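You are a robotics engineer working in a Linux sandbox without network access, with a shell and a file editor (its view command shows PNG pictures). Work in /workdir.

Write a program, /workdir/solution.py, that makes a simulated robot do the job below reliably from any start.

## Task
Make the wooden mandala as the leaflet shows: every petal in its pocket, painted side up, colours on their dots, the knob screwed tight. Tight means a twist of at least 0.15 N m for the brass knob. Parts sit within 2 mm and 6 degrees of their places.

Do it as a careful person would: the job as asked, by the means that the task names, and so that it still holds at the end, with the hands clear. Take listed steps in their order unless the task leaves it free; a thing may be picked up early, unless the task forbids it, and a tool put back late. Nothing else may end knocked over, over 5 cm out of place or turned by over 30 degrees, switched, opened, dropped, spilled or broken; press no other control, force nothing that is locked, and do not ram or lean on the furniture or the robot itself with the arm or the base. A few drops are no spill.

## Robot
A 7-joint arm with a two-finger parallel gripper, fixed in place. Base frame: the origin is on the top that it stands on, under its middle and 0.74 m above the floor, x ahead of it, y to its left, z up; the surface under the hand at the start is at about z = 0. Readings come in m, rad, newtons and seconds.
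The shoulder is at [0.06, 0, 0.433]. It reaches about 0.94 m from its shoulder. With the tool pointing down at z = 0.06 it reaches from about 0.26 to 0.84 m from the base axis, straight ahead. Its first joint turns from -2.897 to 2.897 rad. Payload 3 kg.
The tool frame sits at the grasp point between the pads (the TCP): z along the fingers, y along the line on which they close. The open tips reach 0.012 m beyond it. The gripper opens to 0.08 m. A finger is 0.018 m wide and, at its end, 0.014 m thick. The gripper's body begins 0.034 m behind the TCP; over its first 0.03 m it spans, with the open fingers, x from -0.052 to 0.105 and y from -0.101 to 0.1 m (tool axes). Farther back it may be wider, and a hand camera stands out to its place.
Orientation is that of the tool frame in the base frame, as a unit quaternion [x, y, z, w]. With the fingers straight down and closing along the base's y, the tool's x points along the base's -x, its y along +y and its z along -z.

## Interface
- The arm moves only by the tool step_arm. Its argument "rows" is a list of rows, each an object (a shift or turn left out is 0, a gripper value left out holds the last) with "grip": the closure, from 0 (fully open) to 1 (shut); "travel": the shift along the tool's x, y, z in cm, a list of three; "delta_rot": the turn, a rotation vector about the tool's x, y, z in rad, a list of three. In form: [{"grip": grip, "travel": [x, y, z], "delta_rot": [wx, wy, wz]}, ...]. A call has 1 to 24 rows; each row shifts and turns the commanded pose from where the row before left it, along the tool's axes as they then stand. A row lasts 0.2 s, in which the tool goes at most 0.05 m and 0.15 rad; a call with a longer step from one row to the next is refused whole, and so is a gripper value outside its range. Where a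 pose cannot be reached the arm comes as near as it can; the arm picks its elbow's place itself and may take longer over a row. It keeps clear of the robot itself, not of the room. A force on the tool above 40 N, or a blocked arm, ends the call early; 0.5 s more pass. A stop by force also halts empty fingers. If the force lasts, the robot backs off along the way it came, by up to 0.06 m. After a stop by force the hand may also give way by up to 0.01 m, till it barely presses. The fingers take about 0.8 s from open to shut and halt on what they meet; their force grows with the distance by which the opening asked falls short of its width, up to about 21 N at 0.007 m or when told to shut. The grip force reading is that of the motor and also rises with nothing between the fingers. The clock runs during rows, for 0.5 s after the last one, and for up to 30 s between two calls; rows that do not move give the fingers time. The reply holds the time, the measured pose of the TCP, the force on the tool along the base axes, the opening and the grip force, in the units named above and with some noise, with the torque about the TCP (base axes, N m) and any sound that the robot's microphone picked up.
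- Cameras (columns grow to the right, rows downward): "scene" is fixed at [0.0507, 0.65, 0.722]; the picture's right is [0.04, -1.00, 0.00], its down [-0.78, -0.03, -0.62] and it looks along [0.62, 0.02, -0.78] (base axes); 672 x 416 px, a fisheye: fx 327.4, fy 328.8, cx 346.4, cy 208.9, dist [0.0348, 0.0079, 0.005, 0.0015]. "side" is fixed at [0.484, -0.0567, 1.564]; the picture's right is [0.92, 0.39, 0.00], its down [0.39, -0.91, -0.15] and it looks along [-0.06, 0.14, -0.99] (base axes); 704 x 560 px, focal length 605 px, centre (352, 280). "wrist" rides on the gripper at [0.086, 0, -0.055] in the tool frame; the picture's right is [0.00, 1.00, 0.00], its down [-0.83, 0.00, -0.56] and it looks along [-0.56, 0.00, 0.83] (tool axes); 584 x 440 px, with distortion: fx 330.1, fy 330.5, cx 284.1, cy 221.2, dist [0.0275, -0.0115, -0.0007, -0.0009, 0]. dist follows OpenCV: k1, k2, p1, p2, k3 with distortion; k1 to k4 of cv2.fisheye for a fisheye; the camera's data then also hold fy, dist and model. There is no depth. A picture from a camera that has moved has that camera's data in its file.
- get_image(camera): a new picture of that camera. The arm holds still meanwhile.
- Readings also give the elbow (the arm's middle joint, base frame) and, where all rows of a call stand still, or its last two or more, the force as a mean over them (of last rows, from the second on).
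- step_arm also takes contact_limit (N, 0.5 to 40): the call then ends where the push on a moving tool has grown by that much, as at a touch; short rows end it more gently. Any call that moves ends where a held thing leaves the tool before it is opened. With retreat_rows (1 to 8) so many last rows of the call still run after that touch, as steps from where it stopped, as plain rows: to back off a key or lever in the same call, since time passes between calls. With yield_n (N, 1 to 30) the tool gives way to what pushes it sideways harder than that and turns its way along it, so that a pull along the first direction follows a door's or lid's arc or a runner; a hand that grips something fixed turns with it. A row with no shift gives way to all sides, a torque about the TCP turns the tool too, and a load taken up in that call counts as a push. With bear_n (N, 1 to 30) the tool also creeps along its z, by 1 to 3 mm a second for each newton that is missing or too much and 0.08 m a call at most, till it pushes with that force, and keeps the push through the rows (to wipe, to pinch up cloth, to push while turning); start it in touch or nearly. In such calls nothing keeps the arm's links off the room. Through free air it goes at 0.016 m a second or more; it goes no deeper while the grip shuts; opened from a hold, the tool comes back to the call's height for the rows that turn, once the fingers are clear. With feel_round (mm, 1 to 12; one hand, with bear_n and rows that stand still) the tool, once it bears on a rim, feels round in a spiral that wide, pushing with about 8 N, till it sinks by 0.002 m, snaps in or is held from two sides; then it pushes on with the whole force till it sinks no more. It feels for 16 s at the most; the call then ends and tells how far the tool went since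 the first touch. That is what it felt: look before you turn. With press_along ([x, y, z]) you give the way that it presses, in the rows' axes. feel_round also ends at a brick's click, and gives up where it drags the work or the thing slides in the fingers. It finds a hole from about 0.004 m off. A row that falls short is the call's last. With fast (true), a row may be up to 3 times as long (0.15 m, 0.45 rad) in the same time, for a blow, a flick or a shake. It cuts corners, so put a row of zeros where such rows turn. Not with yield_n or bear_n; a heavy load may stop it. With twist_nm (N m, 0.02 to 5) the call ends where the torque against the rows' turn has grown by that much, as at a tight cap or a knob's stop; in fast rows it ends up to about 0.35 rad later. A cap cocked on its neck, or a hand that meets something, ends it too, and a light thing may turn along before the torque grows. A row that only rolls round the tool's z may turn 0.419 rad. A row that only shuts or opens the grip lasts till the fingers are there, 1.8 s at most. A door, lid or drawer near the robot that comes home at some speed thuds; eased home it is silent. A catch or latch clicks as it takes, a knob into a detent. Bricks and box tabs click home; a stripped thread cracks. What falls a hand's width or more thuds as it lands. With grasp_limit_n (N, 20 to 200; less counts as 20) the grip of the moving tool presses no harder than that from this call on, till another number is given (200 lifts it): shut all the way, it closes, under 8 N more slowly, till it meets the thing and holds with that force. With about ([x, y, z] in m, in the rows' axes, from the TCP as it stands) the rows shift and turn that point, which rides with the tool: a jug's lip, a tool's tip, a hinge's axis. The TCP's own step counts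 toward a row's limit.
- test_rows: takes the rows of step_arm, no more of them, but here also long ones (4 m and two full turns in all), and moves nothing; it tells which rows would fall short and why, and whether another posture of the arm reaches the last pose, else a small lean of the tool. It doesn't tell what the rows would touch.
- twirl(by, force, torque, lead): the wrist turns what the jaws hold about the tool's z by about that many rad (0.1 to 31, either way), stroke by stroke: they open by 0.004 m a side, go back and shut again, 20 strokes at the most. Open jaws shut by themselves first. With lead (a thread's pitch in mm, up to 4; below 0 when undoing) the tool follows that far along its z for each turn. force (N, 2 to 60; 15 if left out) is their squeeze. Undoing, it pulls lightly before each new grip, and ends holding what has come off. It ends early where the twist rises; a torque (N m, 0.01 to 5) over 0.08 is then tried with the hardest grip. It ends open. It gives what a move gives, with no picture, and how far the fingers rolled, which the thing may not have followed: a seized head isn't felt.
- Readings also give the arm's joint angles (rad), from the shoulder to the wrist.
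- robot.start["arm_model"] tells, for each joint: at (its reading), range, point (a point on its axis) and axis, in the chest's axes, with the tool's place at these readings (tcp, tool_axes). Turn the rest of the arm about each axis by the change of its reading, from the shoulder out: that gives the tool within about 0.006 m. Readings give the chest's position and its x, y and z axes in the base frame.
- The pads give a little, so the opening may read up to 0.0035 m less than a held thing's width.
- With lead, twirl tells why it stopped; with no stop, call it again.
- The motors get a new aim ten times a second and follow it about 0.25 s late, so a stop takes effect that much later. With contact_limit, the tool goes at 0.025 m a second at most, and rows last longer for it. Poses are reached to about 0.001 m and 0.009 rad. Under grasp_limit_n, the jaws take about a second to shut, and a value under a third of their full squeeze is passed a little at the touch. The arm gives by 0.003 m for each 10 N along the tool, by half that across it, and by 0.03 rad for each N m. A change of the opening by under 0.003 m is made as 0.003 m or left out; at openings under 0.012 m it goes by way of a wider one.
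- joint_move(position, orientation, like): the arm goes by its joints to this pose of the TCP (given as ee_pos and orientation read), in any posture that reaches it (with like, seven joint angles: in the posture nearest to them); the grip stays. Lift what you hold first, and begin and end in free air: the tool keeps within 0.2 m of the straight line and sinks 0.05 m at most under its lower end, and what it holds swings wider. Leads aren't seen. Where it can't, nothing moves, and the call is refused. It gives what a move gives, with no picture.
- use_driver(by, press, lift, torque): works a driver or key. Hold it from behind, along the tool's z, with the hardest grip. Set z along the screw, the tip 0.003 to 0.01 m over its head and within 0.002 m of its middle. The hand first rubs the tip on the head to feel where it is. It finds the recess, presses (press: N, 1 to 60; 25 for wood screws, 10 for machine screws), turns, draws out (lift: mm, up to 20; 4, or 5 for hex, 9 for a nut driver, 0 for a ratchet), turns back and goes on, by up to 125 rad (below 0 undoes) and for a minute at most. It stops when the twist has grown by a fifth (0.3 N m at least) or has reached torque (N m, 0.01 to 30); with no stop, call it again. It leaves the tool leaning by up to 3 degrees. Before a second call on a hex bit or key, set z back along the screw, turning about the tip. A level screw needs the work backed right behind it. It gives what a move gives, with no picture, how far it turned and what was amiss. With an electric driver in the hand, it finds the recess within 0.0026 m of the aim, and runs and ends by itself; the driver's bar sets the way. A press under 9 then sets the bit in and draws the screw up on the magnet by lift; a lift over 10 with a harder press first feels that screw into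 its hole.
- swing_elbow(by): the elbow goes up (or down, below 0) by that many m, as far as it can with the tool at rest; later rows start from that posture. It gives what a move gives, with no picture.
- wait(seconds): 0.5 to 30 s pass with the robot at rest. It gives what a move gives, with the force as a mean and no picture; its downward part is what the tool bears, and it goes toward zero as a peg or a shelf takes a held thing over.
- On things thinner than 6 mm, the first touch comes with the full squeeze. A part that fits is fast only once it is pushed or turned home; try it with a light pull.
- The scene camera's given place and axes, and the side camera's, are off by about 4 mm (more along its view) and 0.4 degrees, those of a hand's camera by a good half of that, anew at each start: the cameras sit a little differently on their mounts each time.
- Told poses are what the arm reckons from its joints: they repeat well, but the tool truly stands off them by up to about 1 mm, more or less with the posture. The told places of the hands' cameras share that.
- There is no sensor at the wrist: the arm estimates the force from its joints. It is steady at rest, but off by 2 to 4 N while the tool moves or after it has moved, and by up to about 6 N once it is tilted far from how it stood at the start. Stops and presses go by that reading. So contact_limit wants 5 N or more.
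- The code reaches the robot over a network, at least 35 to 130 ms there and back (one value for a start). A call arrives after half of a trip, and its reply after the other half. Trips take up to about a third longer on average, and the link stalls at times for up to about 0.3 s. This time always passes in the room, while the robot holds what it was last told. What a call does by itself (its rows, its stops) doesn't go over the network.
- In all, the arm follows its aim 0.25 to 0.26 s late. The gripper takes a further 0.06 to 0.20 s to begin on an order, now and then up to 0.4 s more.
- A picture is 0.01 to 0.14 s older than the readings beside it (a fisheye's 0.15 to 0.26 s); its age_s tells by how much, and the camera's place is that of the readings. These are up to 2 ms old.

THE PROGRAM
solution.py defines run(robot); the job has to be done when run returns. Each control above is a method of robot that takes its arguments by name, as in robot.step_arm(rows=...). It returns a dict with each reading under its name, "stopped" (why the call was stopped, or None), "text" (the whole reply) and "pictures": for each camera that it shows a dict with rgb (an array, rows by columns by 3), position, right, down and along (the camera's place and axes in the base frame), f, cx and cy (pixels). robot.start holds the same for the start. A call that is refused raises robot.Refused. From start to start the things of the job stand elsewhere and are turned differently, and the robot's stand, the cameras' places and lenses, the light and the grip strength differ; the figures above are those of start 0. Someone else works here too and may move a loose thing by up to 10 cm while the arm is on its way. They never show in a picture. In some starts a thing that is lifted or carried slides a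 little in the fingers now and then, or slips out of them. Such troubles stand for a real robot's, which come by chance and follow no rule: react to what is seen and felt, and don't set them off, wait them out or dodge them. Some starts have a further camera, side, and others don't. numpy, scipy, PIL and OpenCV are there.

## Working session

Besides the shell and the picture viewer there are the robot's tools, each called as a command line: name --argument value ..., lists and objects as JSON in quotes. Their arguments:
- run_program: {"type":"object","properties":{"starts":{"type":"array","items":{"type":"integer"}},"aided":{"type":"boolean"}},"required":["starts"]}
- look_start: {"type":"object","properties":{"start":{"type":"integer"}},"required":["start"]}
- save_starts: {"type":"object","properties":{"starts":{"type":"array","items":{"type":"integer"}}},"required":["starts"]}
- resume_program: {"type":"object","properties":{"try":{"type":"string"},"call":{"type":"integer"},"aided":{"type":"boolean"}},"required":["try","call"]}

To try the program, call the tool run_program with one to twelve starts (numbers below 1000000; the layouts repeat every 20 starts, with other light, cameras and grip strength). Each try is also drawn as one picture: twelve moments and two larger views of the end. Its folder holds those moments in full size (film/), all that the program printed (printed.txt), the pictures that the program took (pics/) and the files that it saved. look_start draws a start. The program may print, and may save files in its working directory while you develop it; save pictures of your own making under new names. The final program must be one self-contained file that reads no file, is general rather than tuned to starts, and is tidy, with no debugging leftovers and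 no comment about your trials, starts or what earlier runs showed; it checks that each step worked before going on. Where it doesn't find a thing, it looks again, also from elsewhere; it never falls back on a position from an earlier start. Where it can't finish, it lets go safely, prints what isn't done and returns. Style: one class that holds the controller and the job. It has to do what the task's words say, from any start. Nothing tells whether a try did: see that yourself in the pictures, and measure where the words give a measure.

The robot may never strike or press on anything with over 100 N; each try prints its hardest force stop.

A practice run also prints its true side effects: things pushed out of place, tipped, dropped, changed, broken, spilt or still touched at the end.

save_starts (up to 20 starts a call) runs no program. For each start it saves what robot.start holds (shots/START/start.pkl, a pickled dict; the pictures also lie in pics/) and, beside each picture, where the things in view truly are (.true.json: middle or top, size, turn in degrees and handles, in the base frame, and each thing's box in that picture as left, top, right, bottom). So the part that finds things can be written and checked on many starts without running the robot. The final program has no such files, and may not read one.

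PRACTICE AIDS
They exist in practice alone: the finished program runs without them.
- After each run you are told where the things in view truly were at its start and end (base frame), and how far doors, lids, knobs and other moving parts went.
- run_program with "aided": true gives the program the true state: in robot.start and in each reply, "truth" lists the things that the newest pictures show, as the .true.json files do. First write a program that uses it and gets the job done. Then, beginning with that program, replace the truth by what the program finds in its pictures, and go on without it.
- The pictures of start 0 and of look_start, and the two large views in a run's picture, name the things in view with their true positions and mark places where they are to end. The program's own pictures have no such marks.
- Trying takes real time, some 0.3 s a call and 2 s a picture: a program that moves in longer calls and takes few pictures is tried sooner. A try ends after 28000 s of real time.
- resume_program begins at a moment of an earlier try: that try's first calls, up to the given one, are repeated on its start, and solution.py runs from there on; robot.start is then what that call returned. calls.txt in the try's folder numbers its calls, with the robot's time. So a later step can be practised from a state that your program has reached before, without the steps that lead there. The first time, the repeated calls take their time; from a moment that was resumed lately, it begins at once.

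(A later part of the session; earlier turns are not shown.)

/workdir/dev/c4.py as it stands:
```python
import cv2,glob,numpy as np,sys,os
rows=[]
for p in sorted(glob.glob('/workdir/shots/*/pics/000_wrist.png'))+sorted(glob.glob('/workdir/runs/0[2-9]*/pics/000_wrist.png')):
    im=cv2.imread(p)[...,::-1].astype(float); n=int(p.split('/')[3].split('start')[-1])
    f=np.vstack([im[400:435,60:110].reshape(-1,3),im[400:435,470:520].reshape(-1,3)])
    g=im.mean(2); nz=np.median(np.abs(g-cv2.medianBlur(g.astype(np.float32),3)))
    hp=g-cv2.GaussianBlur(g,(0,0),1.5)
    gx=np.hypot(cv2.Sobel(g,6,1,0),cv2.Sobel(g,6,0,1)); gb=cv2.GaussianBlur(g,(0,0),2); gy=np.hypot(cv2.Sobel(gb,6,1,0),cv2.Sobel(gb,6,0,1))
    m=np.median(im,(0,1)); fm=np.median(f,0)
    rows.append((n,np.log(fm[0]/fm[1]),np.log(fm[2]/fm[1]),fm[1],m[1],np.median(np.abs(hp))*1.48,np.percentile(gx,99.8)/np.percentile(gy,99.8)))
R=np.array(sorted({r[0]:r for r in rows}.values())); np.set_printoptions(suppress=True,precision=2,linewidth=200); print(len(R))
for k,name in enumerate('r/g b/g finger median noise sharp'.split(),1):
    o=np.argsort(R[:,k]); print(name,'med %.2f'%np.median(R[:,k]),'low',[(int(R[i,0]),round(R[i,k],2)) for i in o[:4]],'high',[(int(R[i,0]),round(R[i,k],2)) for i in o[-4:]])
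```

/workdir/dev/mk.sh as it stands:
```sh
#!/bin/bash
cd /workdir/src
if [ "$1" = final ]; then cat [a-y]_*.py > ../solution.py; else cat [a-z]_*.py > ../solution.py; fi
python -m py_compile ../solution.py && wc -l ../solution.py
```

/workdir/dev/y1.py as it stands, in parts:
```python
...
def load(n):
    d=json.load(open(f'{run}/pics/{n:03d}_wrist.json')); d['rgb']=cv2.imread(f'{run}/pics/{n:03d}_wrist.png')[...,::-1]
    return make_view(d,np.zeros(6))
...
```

View /workdir/runs/048_start412/film.png

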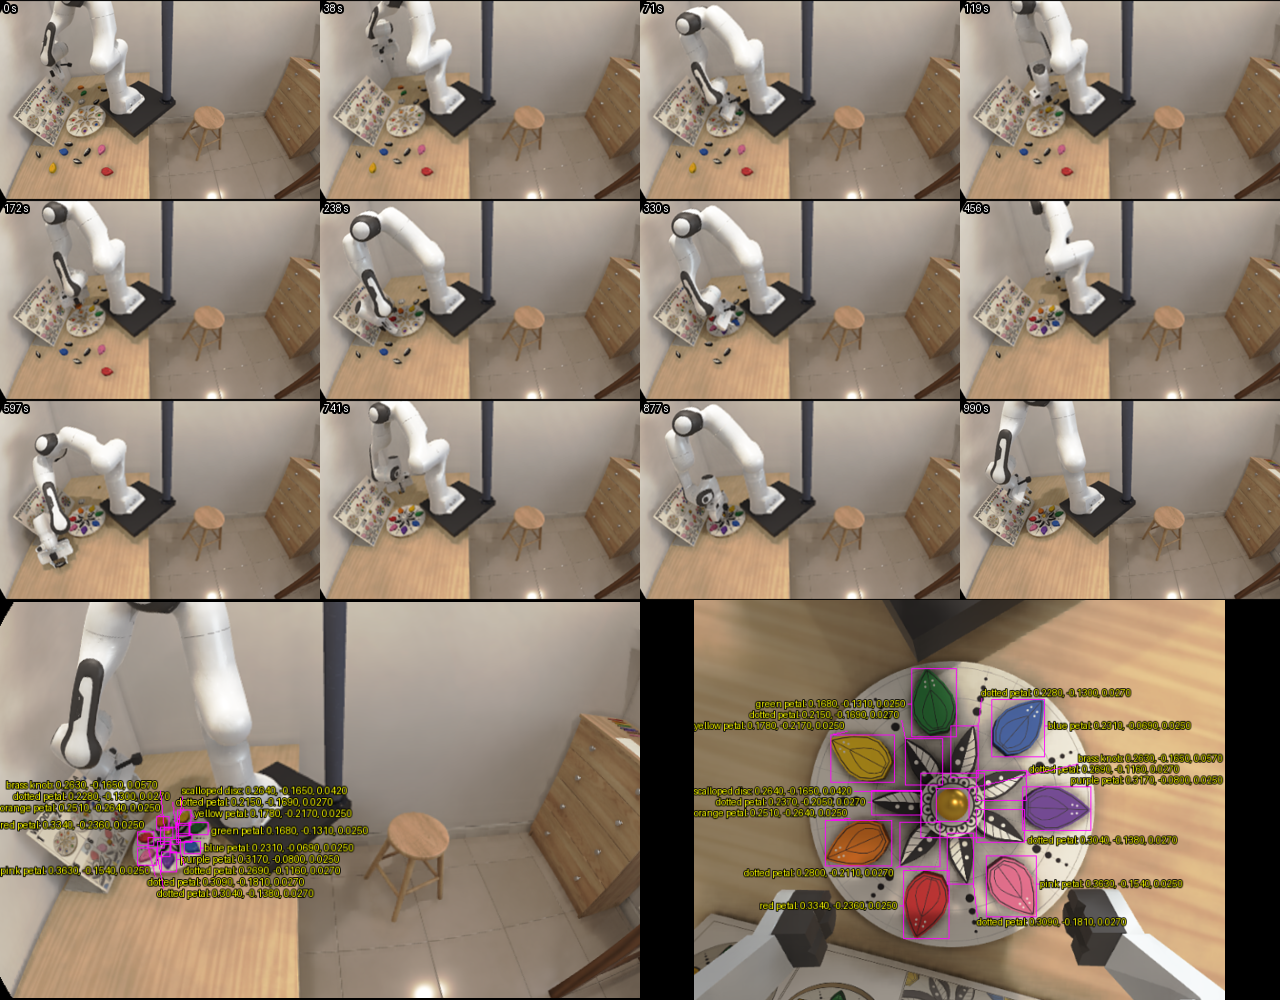

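```bash
cd /workdir/dev; export OMP_NUM_THREADS=1; python c4.py | sed 's/np.float64//g'; cd ..; python - <<'E'
L=[l.split() for l in open('runs/048_start412/calls.txt') if l[0].isdigit()]
s='';p=0
for l in L:
    t=float(l[1]); c={'joint_move':'J','step_arm':'s','get_image':'\n'+l[0]+'@'+l[1]+' I','twirl':'T'}[l[3]]
    s+=c+('%.1f '%(t-p) if 'I' not in c else ' '); p=t
print(s[:9000])
E
```

```text
204
r/g med 0.03 low [(408, (-0.17)), (723, (-0.1)), (757, (-0.07)), (125, (-0.04))] high [(2, (0.11)), (503, (0.11)), (504, (0.12)), (209, (0.12))]
b/g med -0.03 low [(719, (-0.18)), (200, (-0.18)), (766, (-0.12)), (710, (-0.12))] high [(8, (0.04)), (734, (0.05)), (723, (0.06)), (408, (0.07))]
finger med 128.00 low [(736, (92.0)), (410, (97.0)), (231, (98.0)), (114, (98.0))] high [(19, (164.0)), (726, (166.0)), (739, (176.0)), (222, (177.0))]
median med 141.00 low [(416, (105.0)), (736, (106.0)), (114, (107.0)), (231, (110.0))] high [(19, (172.0)), (515, (174.0)), (726, (177.0)), (222, (212.0))]
noise med 1.83 low [(119, (0.84)), (7, (0.84)), (136, (0.92)), (705, (1.01))] high [(758, (3.49)), (527, (3.51)), (761, (3.51)), (703, (3.8))]
sharp med 2.57 low [(521, (1.85)), (741, (1.91)), (412, (1.91)), (752, (1.94))] high [(538, (3.33)), (502, (3.38)), (113, (3.46)), (118, (3.47))]
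s2.4 J2.5 
3@4.9 I J3.0 
5@7.9 I J2.6 
7@10.5 I J4.1 
9@14.6 I J2.3 
11@16.9 I J2.8 
13@19.8 I J6.0 
15@25.9 I J1.8 J3.9 
18@31.6 I J2.5 
20@34.1 I J3.4 
22@37.6 I J2.4 
24@40.1 I J3.0 
26@43.1 I J2.5 
28@45.6 I s2.6 J2.5 
31@50.7 I s0.8 s3.2 s0.7 s1.7 s1.1 J1.7 J2.0 
39@62.0 I s1.0 s3.0 s0.7 s0.8 s2.1 s1.5 s0.7 s1.2 
48@73.0 I s1.3 J1.2 J1.9 
52@77.5 I s2.6 J2.6 
55@82.7 I s0.8 s3.2 s0.7 s1.7 s1.1 J1.7 s1.1 s1.5 J1.6 
65@96.1 I s2.7 J2.0 
68@100.9 I s0.8 s3.1 s0.8 s1.8 s1.2 J3.6 s0.9 s1.5 J1.2 
78@115.8 I s3.3 J4.5 
81@123.6 I s0.8 s3.1 s0.8 s1.7 s1.1 J0.9 
88@132.1 I s0.8 s2.6 s0.7 s0.8 s0.7 s0.8 s1.8 s1.0 s1.2 
98@142.5 I s0.9 s2.5 s0.8 s0.7 s2.2 s0.9 s1.2 
106@151.7 I s1.6 J4.4 J1.1 
110@158.8 I s0.8 s3.2 s0.7 s1.7 s1.1 J2.0 J2.4 
118@170.7 I s0.9 s2.5 s0.7 s0.8 s2.4 s0.9 s1.9 s1.2 
127@182.0 I s1.3 J2.4 
130@185.8 I s2.2 J3.1 
133@191.1 I s0.8 s3.1 s0.8 s1.6 s1.2 J3.1 
140@201.7 I s0.9 s2.5 s0.7 s0.8 s0.7 s0.9 s1.9 s1.0 s1.1 
150@212.3 I s1.3 J2.1 
153@215.7 I s1.7 J2.8 
156@220.3 I s0.8 s3.1 s0.8 s1.4 s1.2 J2.2 
163@229.8 I s0.9 s2.6 s0.7 s0.8 s0.7 s0.7 s2.0 s1.5 s1.1 
173@240.8 I s1.4 J2.7 
176@245.0 I s1.9 J4.3 
179@251.3 I s0.8 s3.1 s0.8 s1.6 s1.2 J1.8 J2.2 
187@262.9 I s0.9 s2.5 s0.8 s0.7 s2.2 s1.4 s1.2 
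195@272.6 I s1.6 J2.6 
198@276.8 I s0.9 s3.1 s0.8 s1.6 s1.2 J2.6 J1.7 J3.3 
207@292.0 I J2.6 J1.8 J2.5 s3.4 s2.0 s0.7 s1.0 s1.1 s1.3 J1.4 
218@309.8 I s2.6 J1.2 
221@313.7 I s0.8 s3.1 s0.8 s1.7 s1.1 J1.9 
228@323.1 I s0.9 s2.5 s0.8 s0.7 s0.8 s0.7 s2.0 s1.4 s1.2 
238@334.1 I s1.4 J1.4 
241@336.9 I s3.0 J3.3 
244@343.2 I s0.8 s3.2 s0.7 s1.0 s1.1 J1.7 
251@351.7 I s0.9 s2.5 s0.8 s0.7 s0.8 s0.7 s2.2 s0.9 s1.2 
261@362.4 I s2.5 J4.0 
264@368.9 I s0.9 s3.1 s0.8 s0.9 s1.2 J1.9 
271@377.8 I J1.8 J1.2 J2.4 
275@383.2 I s0.9 s2.5 s0.7 s0.8 s0.8 s0.7 s1.9 s1.0 s1.1 
285@393.7 I s2.2 J3.4 
288@399.3 I s0.8 s3.2 s0.7 s1.0 s1.1 J4.4 
295@410.5 I s0.9 s2.5 s0.7 s0.8 s0.7 s2.0 s0.9 s1.2 
304@420.2 I s1.5 J1.8 
307@423.6 I s3.8 J3.8 
310@431.2 I s0.9 s3.1 s0.8 s0.9 s1.2 J4.0 
317@442.2 I s0.8 s2.6 s0.9 s0.7 s2.2 s1.5 s1.1 
325@452.1 I s1.5 J2.2 
328@455.8 I s2.9 J4.1 
331@462.8 I s0.9 s3.1 s0.8 s1.1 s1.2 J3.2 
338@473.1 I s0.9 s2.5 s0.8 s0.7 s2.2 s0.9 s1.2 
346@482.3 I s1.6 J3.2 
349@487.1 I s0.8 s3.2 s0.7 s1.2 s1.1 J3.3 
356@497.5 I s0.8 s2.6 s0.7 s0.8 s0.7 s0.8 s1.9 s1.0 s1.1 
366@508.0 I s1.4 J3.4 J1.3 
370@514.2 I s1.8 J1.5 J1.5 
374@519.0 I s0.8 s3.1 s0.8 s1.1 s1.4 s0.9 s1.4 J0.9 
383@529.5 I J2.1 
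385@531.6 I J2.5 
387@534.2 I J3.2 
389@537.5 I J1.7 J1.0 
392@540.2 I s6.9 J1.6 J2.9 
396@551.6 I s0.9 s3.2 s0.7 s1.5 s1.1 J2.1 s3.4 s2.5 s0.7 s1.5 s1.1 s1.1 J1.9 
410@573.4 I J2.5 
412@575.9 I J2.1 
414@578.0 I s1.4 J2.0 
417@581.4 I s0.9 s3.1 s0.8 s1.7 s1.1 s3.7 J0.9 s3.3 s1.8 s0.7 s1.5 s1.1 s1.1 J1.6 J1.8 
433@606.6 I s2.3 J1.9 
436@610.9 I s0.8 s3.1 s0.8 s1.1 s1.2 J3.5 
443@621.5 I s0.9 s2.5 s0.8 s0.7 s0.8 s0.7 s2.0 s0.9 s1.3 
453@632.1 I s1.5 J3.0 
456@636.7 I s6.3 J2.0 
459@645.0 I s0.8 s3.2 s0.7 s1.7 s1.1 J3.4 
466@656.0 I s0.8 s2.0 s0.7 s0.8 s0.7 s0.8 s4.9 s1.4 s1.2 
476@669.3 I s1.2 J3.0 
479@673.5 I 
480@673.7 I s3.1 J2.7 
483@679.5 I s0.8 s3.2 s0.7 s0.9 s1.3 J3.9 
490@690.4 I J3.4 s3.2 s1.8 s0.7 s0.9 s1.2 s1.4 J2.4 
499@705.4 I J3.5 
501@709.0 I J4.4 J1.7 
504@715.1 I J2.8 
506@717.9 I J2.5 J3.3 
509@723.8 I J2.0 
511@725.8 I s3.3 J1.5 
514@730.6 I s0.8 s3.2 s0.7 s1.0 s1.9 J2.5 J2.4 
522@743.1 I s0.9 s2.5 s0.8 s0.7 s0.8 s0.7 s1.3 s1.2 s0.8 s3.9 s1.0 s5.3 s1.2 s6.1 s1.7 s5.4 s0.9 s5.4 s0.9 s5.4 s0.9 s6.1 s1.7 s5.4 s0.9 s5.4 s0.9 s5.4 s1.1 s5.4 s0.9 s5.4 s1.1 s6.1 s1.8 s5.3 s1.2 s5.3 s1.0 s5.3 s1.2 s5.3 s0.9 s5.4 s1.1 s6.2 s1.7 s5.4 s1.0 s6.1 s1.7 s5.3 s1.2 s5.3 s1.0 s5.3 s1.0 s5.3 s1.0 s5.3 s1.2 s5.3 s1.0 s5.3 s1.2 s5.3 s1.0 s5.3 
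591@949.0 I s1.8 T7.4 
594@958.3 I s4.0 T14.1 
597@976.4 I s2.0 s1.7 s1.5 s1.0 s1.1 
603@983.8 I s1.2 J3.1 
606@988.2 I s1.4 
```

```bash
cd /workdir; dev/mk.sh; grep -n "make_view" src/z_debug.py; ls dev/EXP.py
```

```text
1991 ../solution.py
ls: cannot access 'dev/EXP.py': No such file or directory
```

run_program --starts '[408,412,723,719]'

```text
start 408: the program ran to its end; ended at 927 s after 546 calls; force stops 0; side effects: none; picture: runs/053_start408/film.png
truly, at the start (base frame, m): red petal middle [0.502, 0.436, 0.008], turned -122.0 degrees; orange petal middle [0.231, -0.034, 0.008], turned -172.0 degrees; yellow petal middle [0.397, 0.575, 0.008], turned 169.0 degrees; green petal middle [0.369, -0.16, 0.008], turned -65.0 degrees; blue petal middle [0.269, 0.372, 0.008], turned -111.0 degrees; purple petal middle [0.225, -0.108, 0.008], turned -16.0 degrees; pink petal middle [0.216, 0.635, 0.008], turned 87.0 degrees; dotted petal middle [0.146, 0.396, 0.01], turned 114.0 degrees; dotted petal middle [0.351, -0.058, 0.01], turned 113.0 degrees; dotted petal middle [0.256, 0.522, 0.01], turned -78.0 degrees; dotted petal middle [0.404, 0.366, 0.01], turned 112.0 degrees; dotted petal middle [0.538, -0.109, 0.01], turned -115.0 degrees; dotted petal middle [0.047, 0.502, 0.01], turned -81.0 degrees; scalloped disc middle [0.468, -0.226, 0.006], turned -12.0 degrees; brass knob middle [0.424, -0.079, 0.009], turned -97.0 degrees; mandala board middle [0.302, 0.17, 0.029], turned -90.0 degrees
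truly, at the end (base frame, m): red petal middle [0.402, 0.17, 0.025], turned 0.0 degrees; orange petal middle [0.364, 0.091, 0.025], turned -52.0 degrees; yellow petal middle [0.279, 0.072, 0.025], turned -103.0 degrees; green petal middle [0.211, 0.127, 0.025], turned -154.0 degrees; blue petal middle [0.212, 0.214, 0.025], turned 154.0 degrees; purple petal middle [0.28, 0.268, 0.025], turned 103.0 degrees; pink petal middle [0.365, 0.248, 0.025], turned 51.0 degrees; dotted petal middle [0.313, 0.217, 0.027], turned 77.0 degrees; dotted petal middle [0.253, 0.17, 0.027], turned 180.0 degrees; dotted petal middle [0.271, 0.131, 0.027], turned -129.0 degrees; dotted petal middle [0.272, 0.208, 0.027], turned 128.0 degrees; dotted petal middle [0.346, 0.191, 0.027], turned 25.0 degrees; dotted petal middle [0.346, 0.149, 0.027], turned -26.0 degrees; dotted petal middle [0.313, 0.122, 0.027], turned -78.0 degrees; scalloped disc middle [0.302, 0.17, 0.042], turned 64.0 degrees; brass knob middle [0.302, 0.17, 0.057], turned 179.0 degrees
A part has left the fingers (blue); I will look for it.
A part has left the fingers (dotted); I will look for it.
The mandala is done.

start 412: the program ran to its end; ended at 778 s after 478 calls; force stops 1, the hardest at 40 N; side effects: none; picture: runs/053_start412/film.png
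truly, at the start (base frame, m): red petal middle [0.36, 0.235, 0.008], turned 134.0 degrees; orange petal middle [0.113, -0.578, 0.008], turned 129.0 degrees; yellow petal middle [0.594, 0.003, 0.008], turned -127.0 degrees; green petal middle [0.136, -0.474, 0.008], turned 20.0 degrees; blue petal middle [0.495, -0.05, 0.008], turned -53.0 degrees; purple petal middle [-0.055, -0.199, 0.008], turned -51.0 degrees; pink petal middle [0.309, 0.104, 0.008], turned 34.0 degrees; dotted petal middle [0.444, -0.076, 0.01], turned -41.0 degrees; dotted petal middle [0.111, -0.28, 0.01], turned -171.0 degrees; dotted petal middle [0.453, 0.072, 0.01], turned 125.0 degrees; dotted petal middle [-0.113, -0.319, 0.01], turned -46.0 degrees; dotted petal middle [0.381, 0.059, 0.01], turned 21.0 degrees; dotted petal middle [-0.007, -0.367, 0.01], turned -44.0 degrees; dotted petal middle [0.647, -0.156, 0.01], turned -87.0 degrees; scalloped disc middle [0.195, -0.387, 0.006], turned 45.0 degrees; brass knob middle [-0.003, -0.438, 0.009], turned -163.0 degrees
truly, at the end (base frame, m): red petal middle [0.334, -0.234, 0.025], turned -45.0 degrees; orange petal middle [0.251, -0.263, 0.025], turned -96.0 degrees; yellow petal middle [0.178, -0.217, 0.025], turned -148.0 degrees; green petal middle [0.169, -0.13, 0.025], turned 161.0 degrees; blue petal middle [0.23, -0.069, 0.025], turned 109.0 degrees; purple petal middle [0.316, -0.079, 0.025], turned 58.0 degrees; pink petal middle [0.362, -0.153, 0.025], turned 6.0 degrees; dotted petal middle [0.215, -0.169, 0.027], turned -173.0 degrees; dotted petal middle [0.237, -0.204, 0.027], turned -123.0 degrees; dotted petal middle [0.229, -0.129, 0.027], turned 135.0 degrees; dotted petal middle [0.304, -0.138, 0.027],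 turned 32.0 degrees; dotted petal middle [0.31, -0.179, 0.027], turned -20.0 degrees; dotted petal middle [0.269, -0.115, 0.027], turned 83.0 degrees; dotted petal middle [0.279, -0.209, 0.027], turned -71.0 degrees; scalloped disc middle [0.263, -0.164, 0.042], turned 173.0 degrees; brass knob middle [0.263, -0.163, 0.057], turned 104.0 degrees
The mandala is done.

start 723: the program ran to its end; ended at 815 s after 492 calls; force stops 0; side effects: none; picture: runs/053_start723/film.png
truly, at the start (base frame, m): red petal middle [0.38, 0.312, 0.008], turned -109.0 degrees; orange petal middle [0.147, -0.276, 0.008], turned -42.0 degrees; yellow petal middle [0.629, 0.041, 0.008], turned -113.0 degrees; green petal middle [0.205, -0.441, 0.008], turned -177.0 degrees; blue petal middle [0.647, 0.347, 0.008], turned -121.0 degrees; purple petal middle [0.246, -0.165, 0.008], turned -64.0 degrees; pink petal middle [0.559, 0.133, 0.008], turned 150.0 degrees; dotted petal middle [0.734, 0.043, 0.01], turned 46.0 degrees; dotted petal middle [0.356, -0.428, 0.01], turned -98.0 degrees; dotted petal middle [0.409, 0.408, 0.01], turned 59.0 degrees; dotted petal middle [0.06, -0.211, 0.01], turned -59.0 degrees; dotted petal middle [0.271, 0.223, 0.01], turned 5.0 degrees; dotted petal middle [0.341, -0.225, 0.01], turned 44.0 degrees; dotted petal middle [0.637, 0.189, 0.01], turned -145.0 degrees; scalloped disc middle [0.269, -0.322, 0.006], turned -102.0 degrees; brass knob middle [0.191, -0.213, 0.009], turned -3.0 degrees
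truly, at the end (base frame, m): red petal middle [0.475, -0.093, 0.025], turned -45.0 degrees; orange petal middle [0.393, -0.122, 0.025], turned -97.0 degrees; yellow petal middle [0.32, -0.076, 0.025], turned -148.0 degrees; green petal middle [0.31, 0.011, 0.025], turned 160.0 degrees; blue petal middle [0.372, 0.072, 0.025], turned 109.0 degrees; purple petal middle [0.458, 0.062, 0.025], turned 58.0 degrees; pink petal middle [0.504, -0.011, 0.025], turned 7.0 degrees; dotted petal middle [0.37, 0.012, 0.027], turned 135.0 degrees; dotted petal middle [0.42, -0.068, 0.027], turned -71.0 degrees; dotted petal middle [0.445, 0.004, 0.027], turned 33.0 degrees; dotted petal middle [0.379, -0.064, 0.027], turned -122.0 degrees; dotted petal middle [0.45, -0.039, 0.027], turned -19.0 degrees; dotted petal middle [0.356, -0.029, 0.027], turned -174.0 degrees; dotted petal middle [0.41, 0.027, 0.027], turned 83.0 degrees; scalloped disc middle [0.405, -0.022, 0.042], turned -58.0 degrees; brass knob middle [0.405, -0.023, 0.057], turned 144.0 degrees
The mandala is done.

start 719: the program ran to its end; ended at 881 s after 550 calls; force stops 0; side effects: none; picture: runs/053_start719/film.png
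truly, at the start (base frame, m): red petal middle [0.639, -0.46, 0.008], turned -92.0 degrees; orange petal middle [0.024, -0.254, 0.008], turned -94.0 degrees; yellow petal middle [0.657, -0.388, 0.008], turned 1.0 degrees; green petal middle [0.115, -0.486, 0.008], turned 104.0 degrees; blue petal middle [0.575, -0.245, 0.008], turned 76.0 degrees; purple petal middle [0.14, -0.161, 0.008], turned -126.0 degrees; pink petal middle [0.671, -0.245, 0.008], turned 153.0 degrees; dotted petal middle [0.769, -0.145, 0.01], turned -106.0 degrees; dotted petal middle [0.193, -0.244, 0.01], turned 83.0 degrees; dotted petal middle [0.568, -0.325, 0.01], turned -17.0 degrees; dotted petal middle [-0.051, -0.213, 0.01], turned 132.0 degrees; dotted petal middle [0.616, -0.138, 0.01], turned 45.0 degrees; dotted petal middle [0.142, -0.298, 0.01], turned -100.0 degrees; dotted petal middle [0.763, -0.396, 0.01], turned 174.0 degrees; scalloped disc middle [-0.044, -0.533, 0.006], turned -52.0 degrees; brass knob middle [0.041, -0.613, 0.009], turned -10.0 degrees
truly, at the end (base frame, m): red petal middle [0.369, -0.4, 0.025], turned -90.0 degrees; orange petal middle [0.291, -0.362, 0.025], turned -142.0 degrees; yellow petal middle [0.272, -0.277, 0.025], turned 167.0 degrees; green petal middle [0.326, -0.21, 0.025], turned 115.0 degrees; blue petal middle [0.413, -0.209, 0.025], turned 64.0 degrees; purple petal middle [0.467, -0.278, 0.025], turned 13.0 degrees; pink petal middle [0.448, -0.362, 0.025], turned -39.0 degrees; dotted petal middle [0.321, -0.31, 0.027], turned -167.0 degrees; dotted petal middle [0.331, -0.269, 0.027], turned 141.0 degrees; dotted petal middle [0.37, -0.251, 0.027], turned 90.0 degrees; dotted petal middle [0.39, -0.344, 0.027], turned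 -64.0 degrees; dotted petal middle [0.416, -0.311, 0.027], turned -13.0 degrees; dotted petal middle [0.348, -0.343, 0.027], turned -116.0 degrees; dotted petal middle [0.408, -0.269, 0.027], turned 38.0 degrees; scalloped disc middle [0.369, -0.3, 0.042], turned 26.0 degrees; brass knob middle [0.369, -0.3, 0.057], turned 9.0 degrees
The mandala is done.
```

```bash
cd /workdir; for r in runs/053_start* runs/048_start*; do echo $r $(stat -c %y $r/solution.py $r/pics/000_wrist.png $r/film.png $r/calls.txt | cut -c12-19); done; grep -n "call .*stopped\|call .*40 N" runs/053_start412/trace.txt | cut -c1-260 | head -20; uptime
```

```text
runs/053_start408 11:06:03 00:00:00 00:00:00 00:00:00
runs/053_start412 11:06:04 00:00:00 00:00:00 00:00:00
runs/053_start719 11:06:03 00:00:00 00:00:00 00:00:00
runs/053_start723 11:06:06 00:00:00 00:00:00 00:00:00
runs/048_start406 09:48:17 00:00:00 00:00:00 00:00:00
runs/048_start407 09:48:51 00:00:00 00:00:00 00:00:00
runs/048_start408 09:47:51 00:00:00 00:00:00 00:00:00
runs/048_start411 09:48:20 00:00:00 00:00:00 00:00:00
runs/048_start412 09:48:19 00:00:00 00:00:00 00:00:00
runs/048_start413 09:48:53 00:00:00 00:00:00 00:00:00
runs/048_start416 09:48:49 00:00:00 00:00:00 00:00:00
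runs/048_start418 09:48:49 00:00:00 00:00:00 00:00:00
runs/048_start421 09:47:52 00:00:00 00:00:00 00:00:00
runs/048_start422 09:47:52 00:00:00 00:00:00 00:00:00
runs/048_start430 09:47:52 00:00:00 00:00:00 00:00:00
runs/048_start435 09:48:18 00:00:00 00:00:00 00:00:00
144:        call 91 step_arm [0.253, -0.2572, 0.0358] F [-0.3, 0.4, 3.2] [-0.2, -0.21, 0.13] gap 0.0409 20.7 stopped in row 7: the force on the tool changed by as much as was aske 
254:        call 161 step_arm [0.313, -0.0841, 0.0354] F [2.2, -1.4, 3.0] [0.23, 0.2, 0.31] gap 0.042 21.1 stopped in row 8: the force on the tool changed by as much as was aske 
255:        call 162 step_arm [0.3135, -0.0845, 0.0355] F [1.1, -0.2, 1.9] [0.04, 0.15, 0.15] gap 0.042 20.7 stopped in row 2: the force on the tool changed by as much as was aske 
295:        call 188 step_arm [0.2296, -0.0746, 0.0423] F [0.6, 1.3, 0.5] [-0.04, -0.16, 0.18] gap 0.0418 20.7 stopped in row 5: the force on the tool changed by as much as was aske 
296:        call 189 step_arm [0.2298, -0.0745, 0.042] F [0.3, 1.3, -1.5] [-0.08, -0.03, 0.16] gap 0.0418 20.9 stopped in row 4: the force on the tool changed by as much as was aske 
350:      call 223 step_arm [0.2117, -0.1695, 0.0357] F [-0.1, -1.1, 0.6] [-0.15, -0.06, 0.05] gap 0.0286 0.1 stopped in row 1: the force on the tool passed its limit at 40 N (the  ['mean force: [1.28, -0.05, 5.3]', 'stops so far: 1, the hardest at 40 N', 'sto
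671:        call 387 step_arm [-0.0029, -0.4401, 0.0129] F [1.7, 1.1, 0.8] [-0.07, -0.03, 0.24] gap 0.0409 0.0 stopped in row 1: the force on the tool changed by as much as was aske 
682:        call 400 step_arm [0.2626, -0.1645, 0.0685] F [0.4, 0.2, -2.4] [0.04, 0.02, 0.27] gap 0.0266 20.5 stopped in row 5: the force on the tool changed by as much as was aske 
683:        call 401 step_arm [0.2626, -0.1647, 0.0685] F [-0.1, 0.1, 0.7] [0.05, -0.14, 0.28] gap 0.0266 20.8 stopped in row 4: the force on the tool changed by as much as was aske 
704:      call 464 twirl [0.262, -0.164, 0.068] F [-0.9, 1.0, 0.2] [-0.03, -0.2, 0.22] gap 0.0418 0.0 None ['mean force: [-0.91, 1.02, 0.23]', 'stops so far: 1, the hardest at 40 N', 'fingers rolled: 1.798', 'strokes: 2']
707:      call 467 twirl [0.2624, -0.1634, 0.0618] F [-0.8, 2.3, -1.9] [-0.14, -0.16, 0.09] gap 0.0421 0.0 the twist at the wrist rose to the torque asked for ['mean force: [-0.93, 2.35, -1.82]', 'stops so far: 1, the hardest at 40 N', 'fingers rolled: 1.1', '
 11:40:49 up 21:32,  0 users,  load average: 0.17, 0.07, 0.09
```

```bash
cd /workdir; sed -n 335,362p runs/053_start412/trace.txt | cut -c1-420; python - <<'E'
import pickle,numpy as np
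L=pickle.load(open('runs/053_start412/log.pkl','rb'))
print(len(L),type(L[0]),len(L[0]))
E
sed -n 1,45p src/z_debug.py; sed -n 215,228p runs/053_start412/calls.txt
```

```text
  > pick_up {name=dotted pose=<443.7 -76.7 -1.9 y-41.1 l0.0> exact=True misses=0} {cost=2.056 grip=<1.5 0.0 19.6 y180.0 l180.0> width=0.023 opening=0.036 pose=<214.7 -170.1 14.9 y-173.8 l0.1> rise=[0.    0.    0.052] fall=[0.    0.    0.052]} @276.9
    - travel [-0.194  0.535  0.002  2.632  0.033 -0.026  0.493] = True  cpu 0.0
      pic 41 call 208
        fit dotted 1.00 <445.4 -76.4 -1.6 y-41.1 l0.2> [ 1.1  1.4  0.3  0.8 -2.5  1.5]
        fit dotted 1.00 <445.5 -76.5 -1.9 y-41.0 l0.0> [-0.1 -0.   0.   0.  -0.   0.2]
    - confirm {name=dotted pose=<445.5 -76.5 -1.9 y-41.0 l0.0> exact=True misses=0} view = True  cpu 0.0
      shut 0.0226 21.2
  < pick_up = True <1.7 0.0 18.9 y179.9 l179.8> cpu 0.1
  > insert {cost=2.056 grip=<1.5 0.0 19.6 y180.0 l180.0> width=0.023 opening=0.036 pose=<214.7 -170.1 14.9 y-173.8 l0.1> rise=[0.    0.    0.052] fall=[0.    0.    0.052]} @288.8
    - travel [-0.526  0.461 -0.051  2.705  2.437  0.033  0.025] = True  cpu 0.2
      pic 42 call 216
        fit dotted 1.00 <214.8 -170.7 67.2 y-173.5 l0.8> [ 0.3  0.8 -0.4  4.6 -9.9  1.7]
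    - track_held view = True <1.4 0.8 19.3 y179.8 l179.3> world <214.8 -170.7 67.2 y-173.5 l0.8> cpu 0.0
    - track_board view = True <261.8 -165.1 -2.0 y-19.6 l0.1> cpu 0.0
    - close_in <211.6 -169.8 41.9 y6.0 l179.3> = True [-0.11  0.22  0.64 -2.26  0.69  0.17] cpu 0.0
      call 223 step_arm [0.2117, -0.1695, 0.0357] F [-0.1, -1.1, 0.6] [-0.15, -0.06, 0.05] gap 0.0286 0.1 stopped in row 1: the force on the tool passed its limit at 40 N (the  ['mean force: [1.28, -0.05, 5.3]', 'stops so far: 1, the hardest at 40 N', 'stopped in row 1: the force on the tool passed its limit at 40 N (the readings are from after the stop); the commanded pose is now the measured one']
  < insert = True  cpu 0.3
  > verify {name=dotted pose=<-44.0 -21.2 17.0 y-154.3 l0.0> filled=False} @303.5
      pic 43 call 225
    - track_board view = True <261.9 -165.2 -1.8 y-19.6 l0.1> cpu 0.0
        fit dotted 1.00 <213.6 -170.9 15.1 y-173.1 l0.4> [-0.1  0.5 -0.2  1.3 -5.8 13.8]
    - sits {name=dotted pose=<-44.0 -21.2 17.0 y-154.3 l0.0> filled=True} view = True  cpu 0.0
  < verify = True  cpu 0.1
< fit = True  cpu 1.5
> fit dotted @303.5
  > locate dotted @303.5
  < locate = {name=dotted pose=<453.3 71.2 -1.9 y124.5 l0.0> exact=True misses=0}  cpu 0.0
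  - next_step {name=dotted pose=<453.3 71.2 -1.9 y124.5 l0.0> exact=True misses=0} = {cost=2.223 grip=<1.5 0.0 19.6 y180.0 l180.0> width=0.023 opening=0.036 pose=<227.6 -130.6 15.3 y134.7 l0.1> rise=[0.    0.    0.052] fall=[0.    0.    0.052]}  cpu 0.8
79 <class 'tuple'> 4


# ---------------------------------------------------------------- DEBUG (not part of the final program)
import pickle as _pickle, time as _time, traceback as _tb, functools as _ft
_LOG = []
_T = open('trace.txt', 'w')
_depth = [0]
np.set_printoptions(suppress=True, linewidth=200, precision=4)
def _fmt(x):
    if isinstance(x, np.ndarray) and x.shape == (4, 4): return f'<{x[0,3]*1e3:.1f} {x[1,3]*1e3:.1f} {x[2,3]*1e3:.1f} y{np.degrees(yaw_of(x)):.1f} l{np.degrees(lean_of(x)):.1f}>'
    if isinstance(x, np.ndarray): return str(np.round(x, 3)) if x.size < 9 else 'arr'
    if isinstance(x, SimpleNamespace):
        if hasattr(x, 'rgb'): return 'view'
        return '{' + ' '.join(f'{k}={_fmt(v)}' for k, v in vars(x).items() if k not in ('failed', 'start', 'end', 'seat')) + '}'
    if isinstance(x, (list, tuple)): return '[' + ' '.join(_fmt(v) for v in x) + ']' if len(x) < 5 else f'list{len(x)}'
    if isinstance(x, (float, np.floating)): return f'{x:.4g}'
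    return str(x)
def _say(*a):
    _T.write('  ' * _depth[0] + ' '.join(str(x) for x in a) + '\n'); _T.flush()
def _wrap(name):
    f = getattr(Mandala, name)
    @_ft.wraps(f)
    def g(self, *a, **k):
        t = _time.process_time()
        if name in _BIG: _say(f'> {name}', *map(_fmt, a), f'@{self.reading["clock"]}')
        _depth[0] += 1
        try: r = f(self, *a, **k)
        finally: _depth[0] -= 1
        extra = ''
        if name == 'study': extra = _fmt(a[0])
        if name == 'track_board': extra = _fmt(self.board)
        if name == 'track_held' and self.held: extra = _fmt(self.held.pose) + ' world ' + _fmt(self.tool @ self.held.pose)
        if name == 'feel_to' and r: return r
        if name in ('next_step', 'plan_roll') and not any(a[0] is i for i in self.loose): return r
        if name == 'pick_up' and self.held: extra = _fmt(self.held.pose)
        if name == 'close_in': extra = str(np.round(np.r_[self.tool[:3, 3] - a[0][:3, 3], offset(a[0], self.tool)[3:]] * 1e3, 2))
        if name == 'calibrate': extra = f'{self.mount*1e3} {_fmt(self.board)} {[s.name for s in self.seats[:7]]}'
        if name in ('note_parts',): extra = ' '.join(f'{i.name}{"*"*i.exact}({i.pose[0,3]*1e3:.0f},{i.pose[1,3]*1e3:.0f})' for i in self.loose)
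        _say(f'{"<" if name in _BIG else "-"} {name}', *([] if name in _BIG else map(_fmt, a)), '=', _fmt(r), extra, f'cpu {_time.process_time()-t:.1f}')
        return r
    setattr(Mandala, name, g)
_BIG = [n for n in ('fit', 'locate', 'relay', 'pick_up', 'insert', 'screw_down', 'lay_aside', 'survey', 'calibrate', 'find_board', 'find_leaflet', 'put_down', 'review', 'drag', 'turn_over', 'verify', 'fetch', 'regain_board', 'tighten', 'study') if hasattr(Mandala, n)]
for _n in _BIG + [n for n in ('next_step', 'plan_roll', 'look_at', 'travel', 'track_board', 'track_held', 'sits', 'confirm', 'note_parts', 'note_stray', 'close_in', 'feel_to') if hasattr(Mandala, n)]: _wrap(_n)
_fp = fit_part
def fit_part(view, name, guess, *a, **k):
215 293.7 s joint_move
216 293.7 s get_image
217 294.6 s step_arm
218 297.1 s step_arm
219 297.8 s step_arm
220 298.6 s step_arm
221 299.3 s step_arm
222 301.5 s step_arm
223 302.4 s step_arm
224 303.5 s step_arm
225 303.6 s get_image
226 305.4 s step_arm
227 309.4 s joint_move
228 309.4 s get_image
```

```bash
cd /workdir; for f in runs/0[3-5]*/trace.txt; do l=$(grep -m1 "< calibrate" $f | sed 's/.*None //; s/\[.pink.*//; s/ \[.[a-z]*.,.*//'); [ -n "$l" ] && echo "$(echo $f | cut -d/ -f2) $l $(grep -c 'stopped in row' $f)"; done | awk '{s=$0; gsub(/[<>\[\]]/," ",s); n=split(s,a," "); print a[10], a[1], "mount", a[2], a[3], a[4], "stops", a[n]}' | sort -n -u | awk 'NR%2==1 || NR<12' | head -50
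```

```text
-1.9 053_start412 mount 1.2311 -1.9277 1.2709 stops 9
-0.7 038_start231 mount 0.3896 -2.0871 -4.4211 stops 12
-0.6 034_start127 mount 0.261 0.6144 -0.8992 stops 12
-0.5 032_start122 mount -2.0025 0.8894 -1.0955 stops 10
-0.4 033_start122 mount -1.9967 0.9353 -1.2162 stops 3
-0.3 034_start126 mount 1.1215 1.668 1.4072 stops 6
-0.2 034_start125 mount 0.4622 1.7853 2.6996 stops 3
-0.1 034_start132 mount 0.2752 1.5879 -2.7834 stops 10
-0.0 036_start203 mount -2.5285 1.733 0.3414 stops 6
0.1 037_start223 mount 3.4863 -2.1716 3.7934 stops 6
0.2 033_start118 mount 1.3852 3.6031 2.4426 stops 2
0.4 038_start225 mount -1.9551 -0.5958 -1.3094 stops 5
0.6 039_start313 mount 0.903 -0.6198 -3.5068 stops 3
```

```bash
cd /workdir; grep -n "def grips" -A42 src/d_arm.py; grep -n "def tip_depth" -A8 src/d_arm.py; grep -n "calibrate = \|track_board" runs/053_start412/trace.txt | cut -c1-150 | head -12
```

```text
143:def grips(part):
144-    """The ways to hold a part for seating it: (cost, the tool's pose in the part's frame, width)."""
145-    found = []
146-    for k, (heading, x) in enumerate(part.holds):
147-        across = turn(2, np.radians(heading))[:2, 1]
148-        reach = (part.outline - [x / 1000, 0]) @ across
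149-        middle = [x / 1000, 0] + across * (reach.max() + reach.min()) / 2
150-        found += [(0.25 * (k > 0) * (part.repeats == 1) + tilt_cost(tilt),
151-                   pose_of((*middle, part.sink + tip_depth(tilt)), pointing_down(np.radians(heading) + flip, tilt)),
152-                   np.ptp(reach))
153-                  for tilt in ([0.0] if part is KNOB else TILTS[3:]) for flip in (0, np.pi)]
154-    return found
155-
156-
157-def rough_grip(part, pose, heading, tilt, higher=0.0, short=0.0):
158-    """A hold across a part, however it lies, at its middle or short of it.
159-
160-    Gives the tool's pose in the part's frame, and the width."""
161-    body, middle, axes = carry(pose, part.body), carry(pose, part.centre), pointing_down(heading, tilt)
162-    reach = (body - middle) @ axes[:, 1]
163-    middle += axes[:, 1] * (reach.max() + reach.min()) / 2 + turn(2, heading)[:, 0] * short * np.sign(tilt)
164-    middle[2] = max(middle[2], body[:, 2].min() + 0.0025 + tip_depth(tilt)) + higher
165-    return np.linalg.inv(pose) @ pose_of(middle, axes), np.ptp(reach)
166-
167-
168-def slack(surface, grip, width, margin):
169-    """How far the pads, made smaller by a margin, would shut past a part's width. Any slack means that they
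170-    meet it on a slope, and may squeeze it out."""
171-    x, y, z = carry(np.linalg.inv(grip), surface).T
172-    between = y[(np.abs(x) < 0.009 - margin) & (z < 0.012 - margin)]
173-    return width - np.ptp(between) if len(between) else width
174-
175-
176-def rough_grips(part, pose):
177-    """Holds at all headings, also square to the stand, which only serve to move a part about; listed as by grips()."""
178-    headings = np.radians(np.arange(180))
179-    widths = np.ptp(carry(pose, part.body) @ turn(2, headings)[:, :, 1].T, axis=0)
180-    least, lengthwise = widths.argmin(), round(np.degrees(yaw_of(pose))) + 90
181-    highest = min(np.ptp(carry(pose, part.body)[:, 2]) - 0.0065, 0.016)
182-    surface, found = skin([part.body], 0.0012), []
183-    for k in {0, 90, *(least + np.arange(0, 180, 15)) % 180, *(lengthwise + np.array([-8, 0, 8])) % 180}:
184-        skew = abs(np.sin(2 * np.radians(k - least))) * (np.ptp(widths) > 0.005)
185-        for flip, tilt in product((0, np.pi), TILTS if widths[k] < WIDEST - 0.013 else ()):
134:def tip_depth(tilt):
135-    """How far the fingertips reach below the tool point."""
136-    return 0.012 * np.cos(tilt) + 0.009 * abs(np.sin(tilt))
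137-
138-
139-def tilt_cost(tilt):
140-    return abs(tilt) * (1.5 if tilt > 0 else 3)
141-
142-
26:< calibrate = None [ 1.2311 -1.9277  1.2709 -0.9098  0.889   7.2548] <262.2 -164.7 -1.9 y-19.6 l0.0> ['pink', 'purple', 'blue', 'green', 'yellow', 
78:    - track_board view = True <262.7 -164.5 -1.8 y-19.5 l0.0> cpu 0.0
83:    - track_board view = True <262.8 -164.7 -2.0 y-19.5 l0.0> cpu 0.0
115:    - track_board view = True <263.7 -163.6 -1.1 y-19.6 l0.2> cpu 0.0
120:    - track_board view = True <263.9 -163.8 -1.3 y-19.6 l0.2> cpu 0.0
142:    - track_board view = True <263.8 -165.3 -1.8 y-19.6 l0.2> cpu 0.0
148:    - track_board view = True <264.1 -165.4 -2.0 y-19.6 l0.2> cpu 0.0
178:    - track_board view = True <264.7 -164.8 -1.9 y-19.6 l0.1> cpu 0.0
183:    - track_board view = True <264.5 -165.0 -2.0 y-19.6 l0.1> cpu 0.0
192:  - track_board view = True <263.4 -164.7 -2.1 y-19.5 l0.1> cpu 0.0
219:    - track_board view = True <263.6 -164.0 -2.4 y-19.5 l0.1> cpu 0.0
224:    - track_board view = True <263.6 -164.1 -2.4 y-19.5 l0.1> cpu 0.0
```

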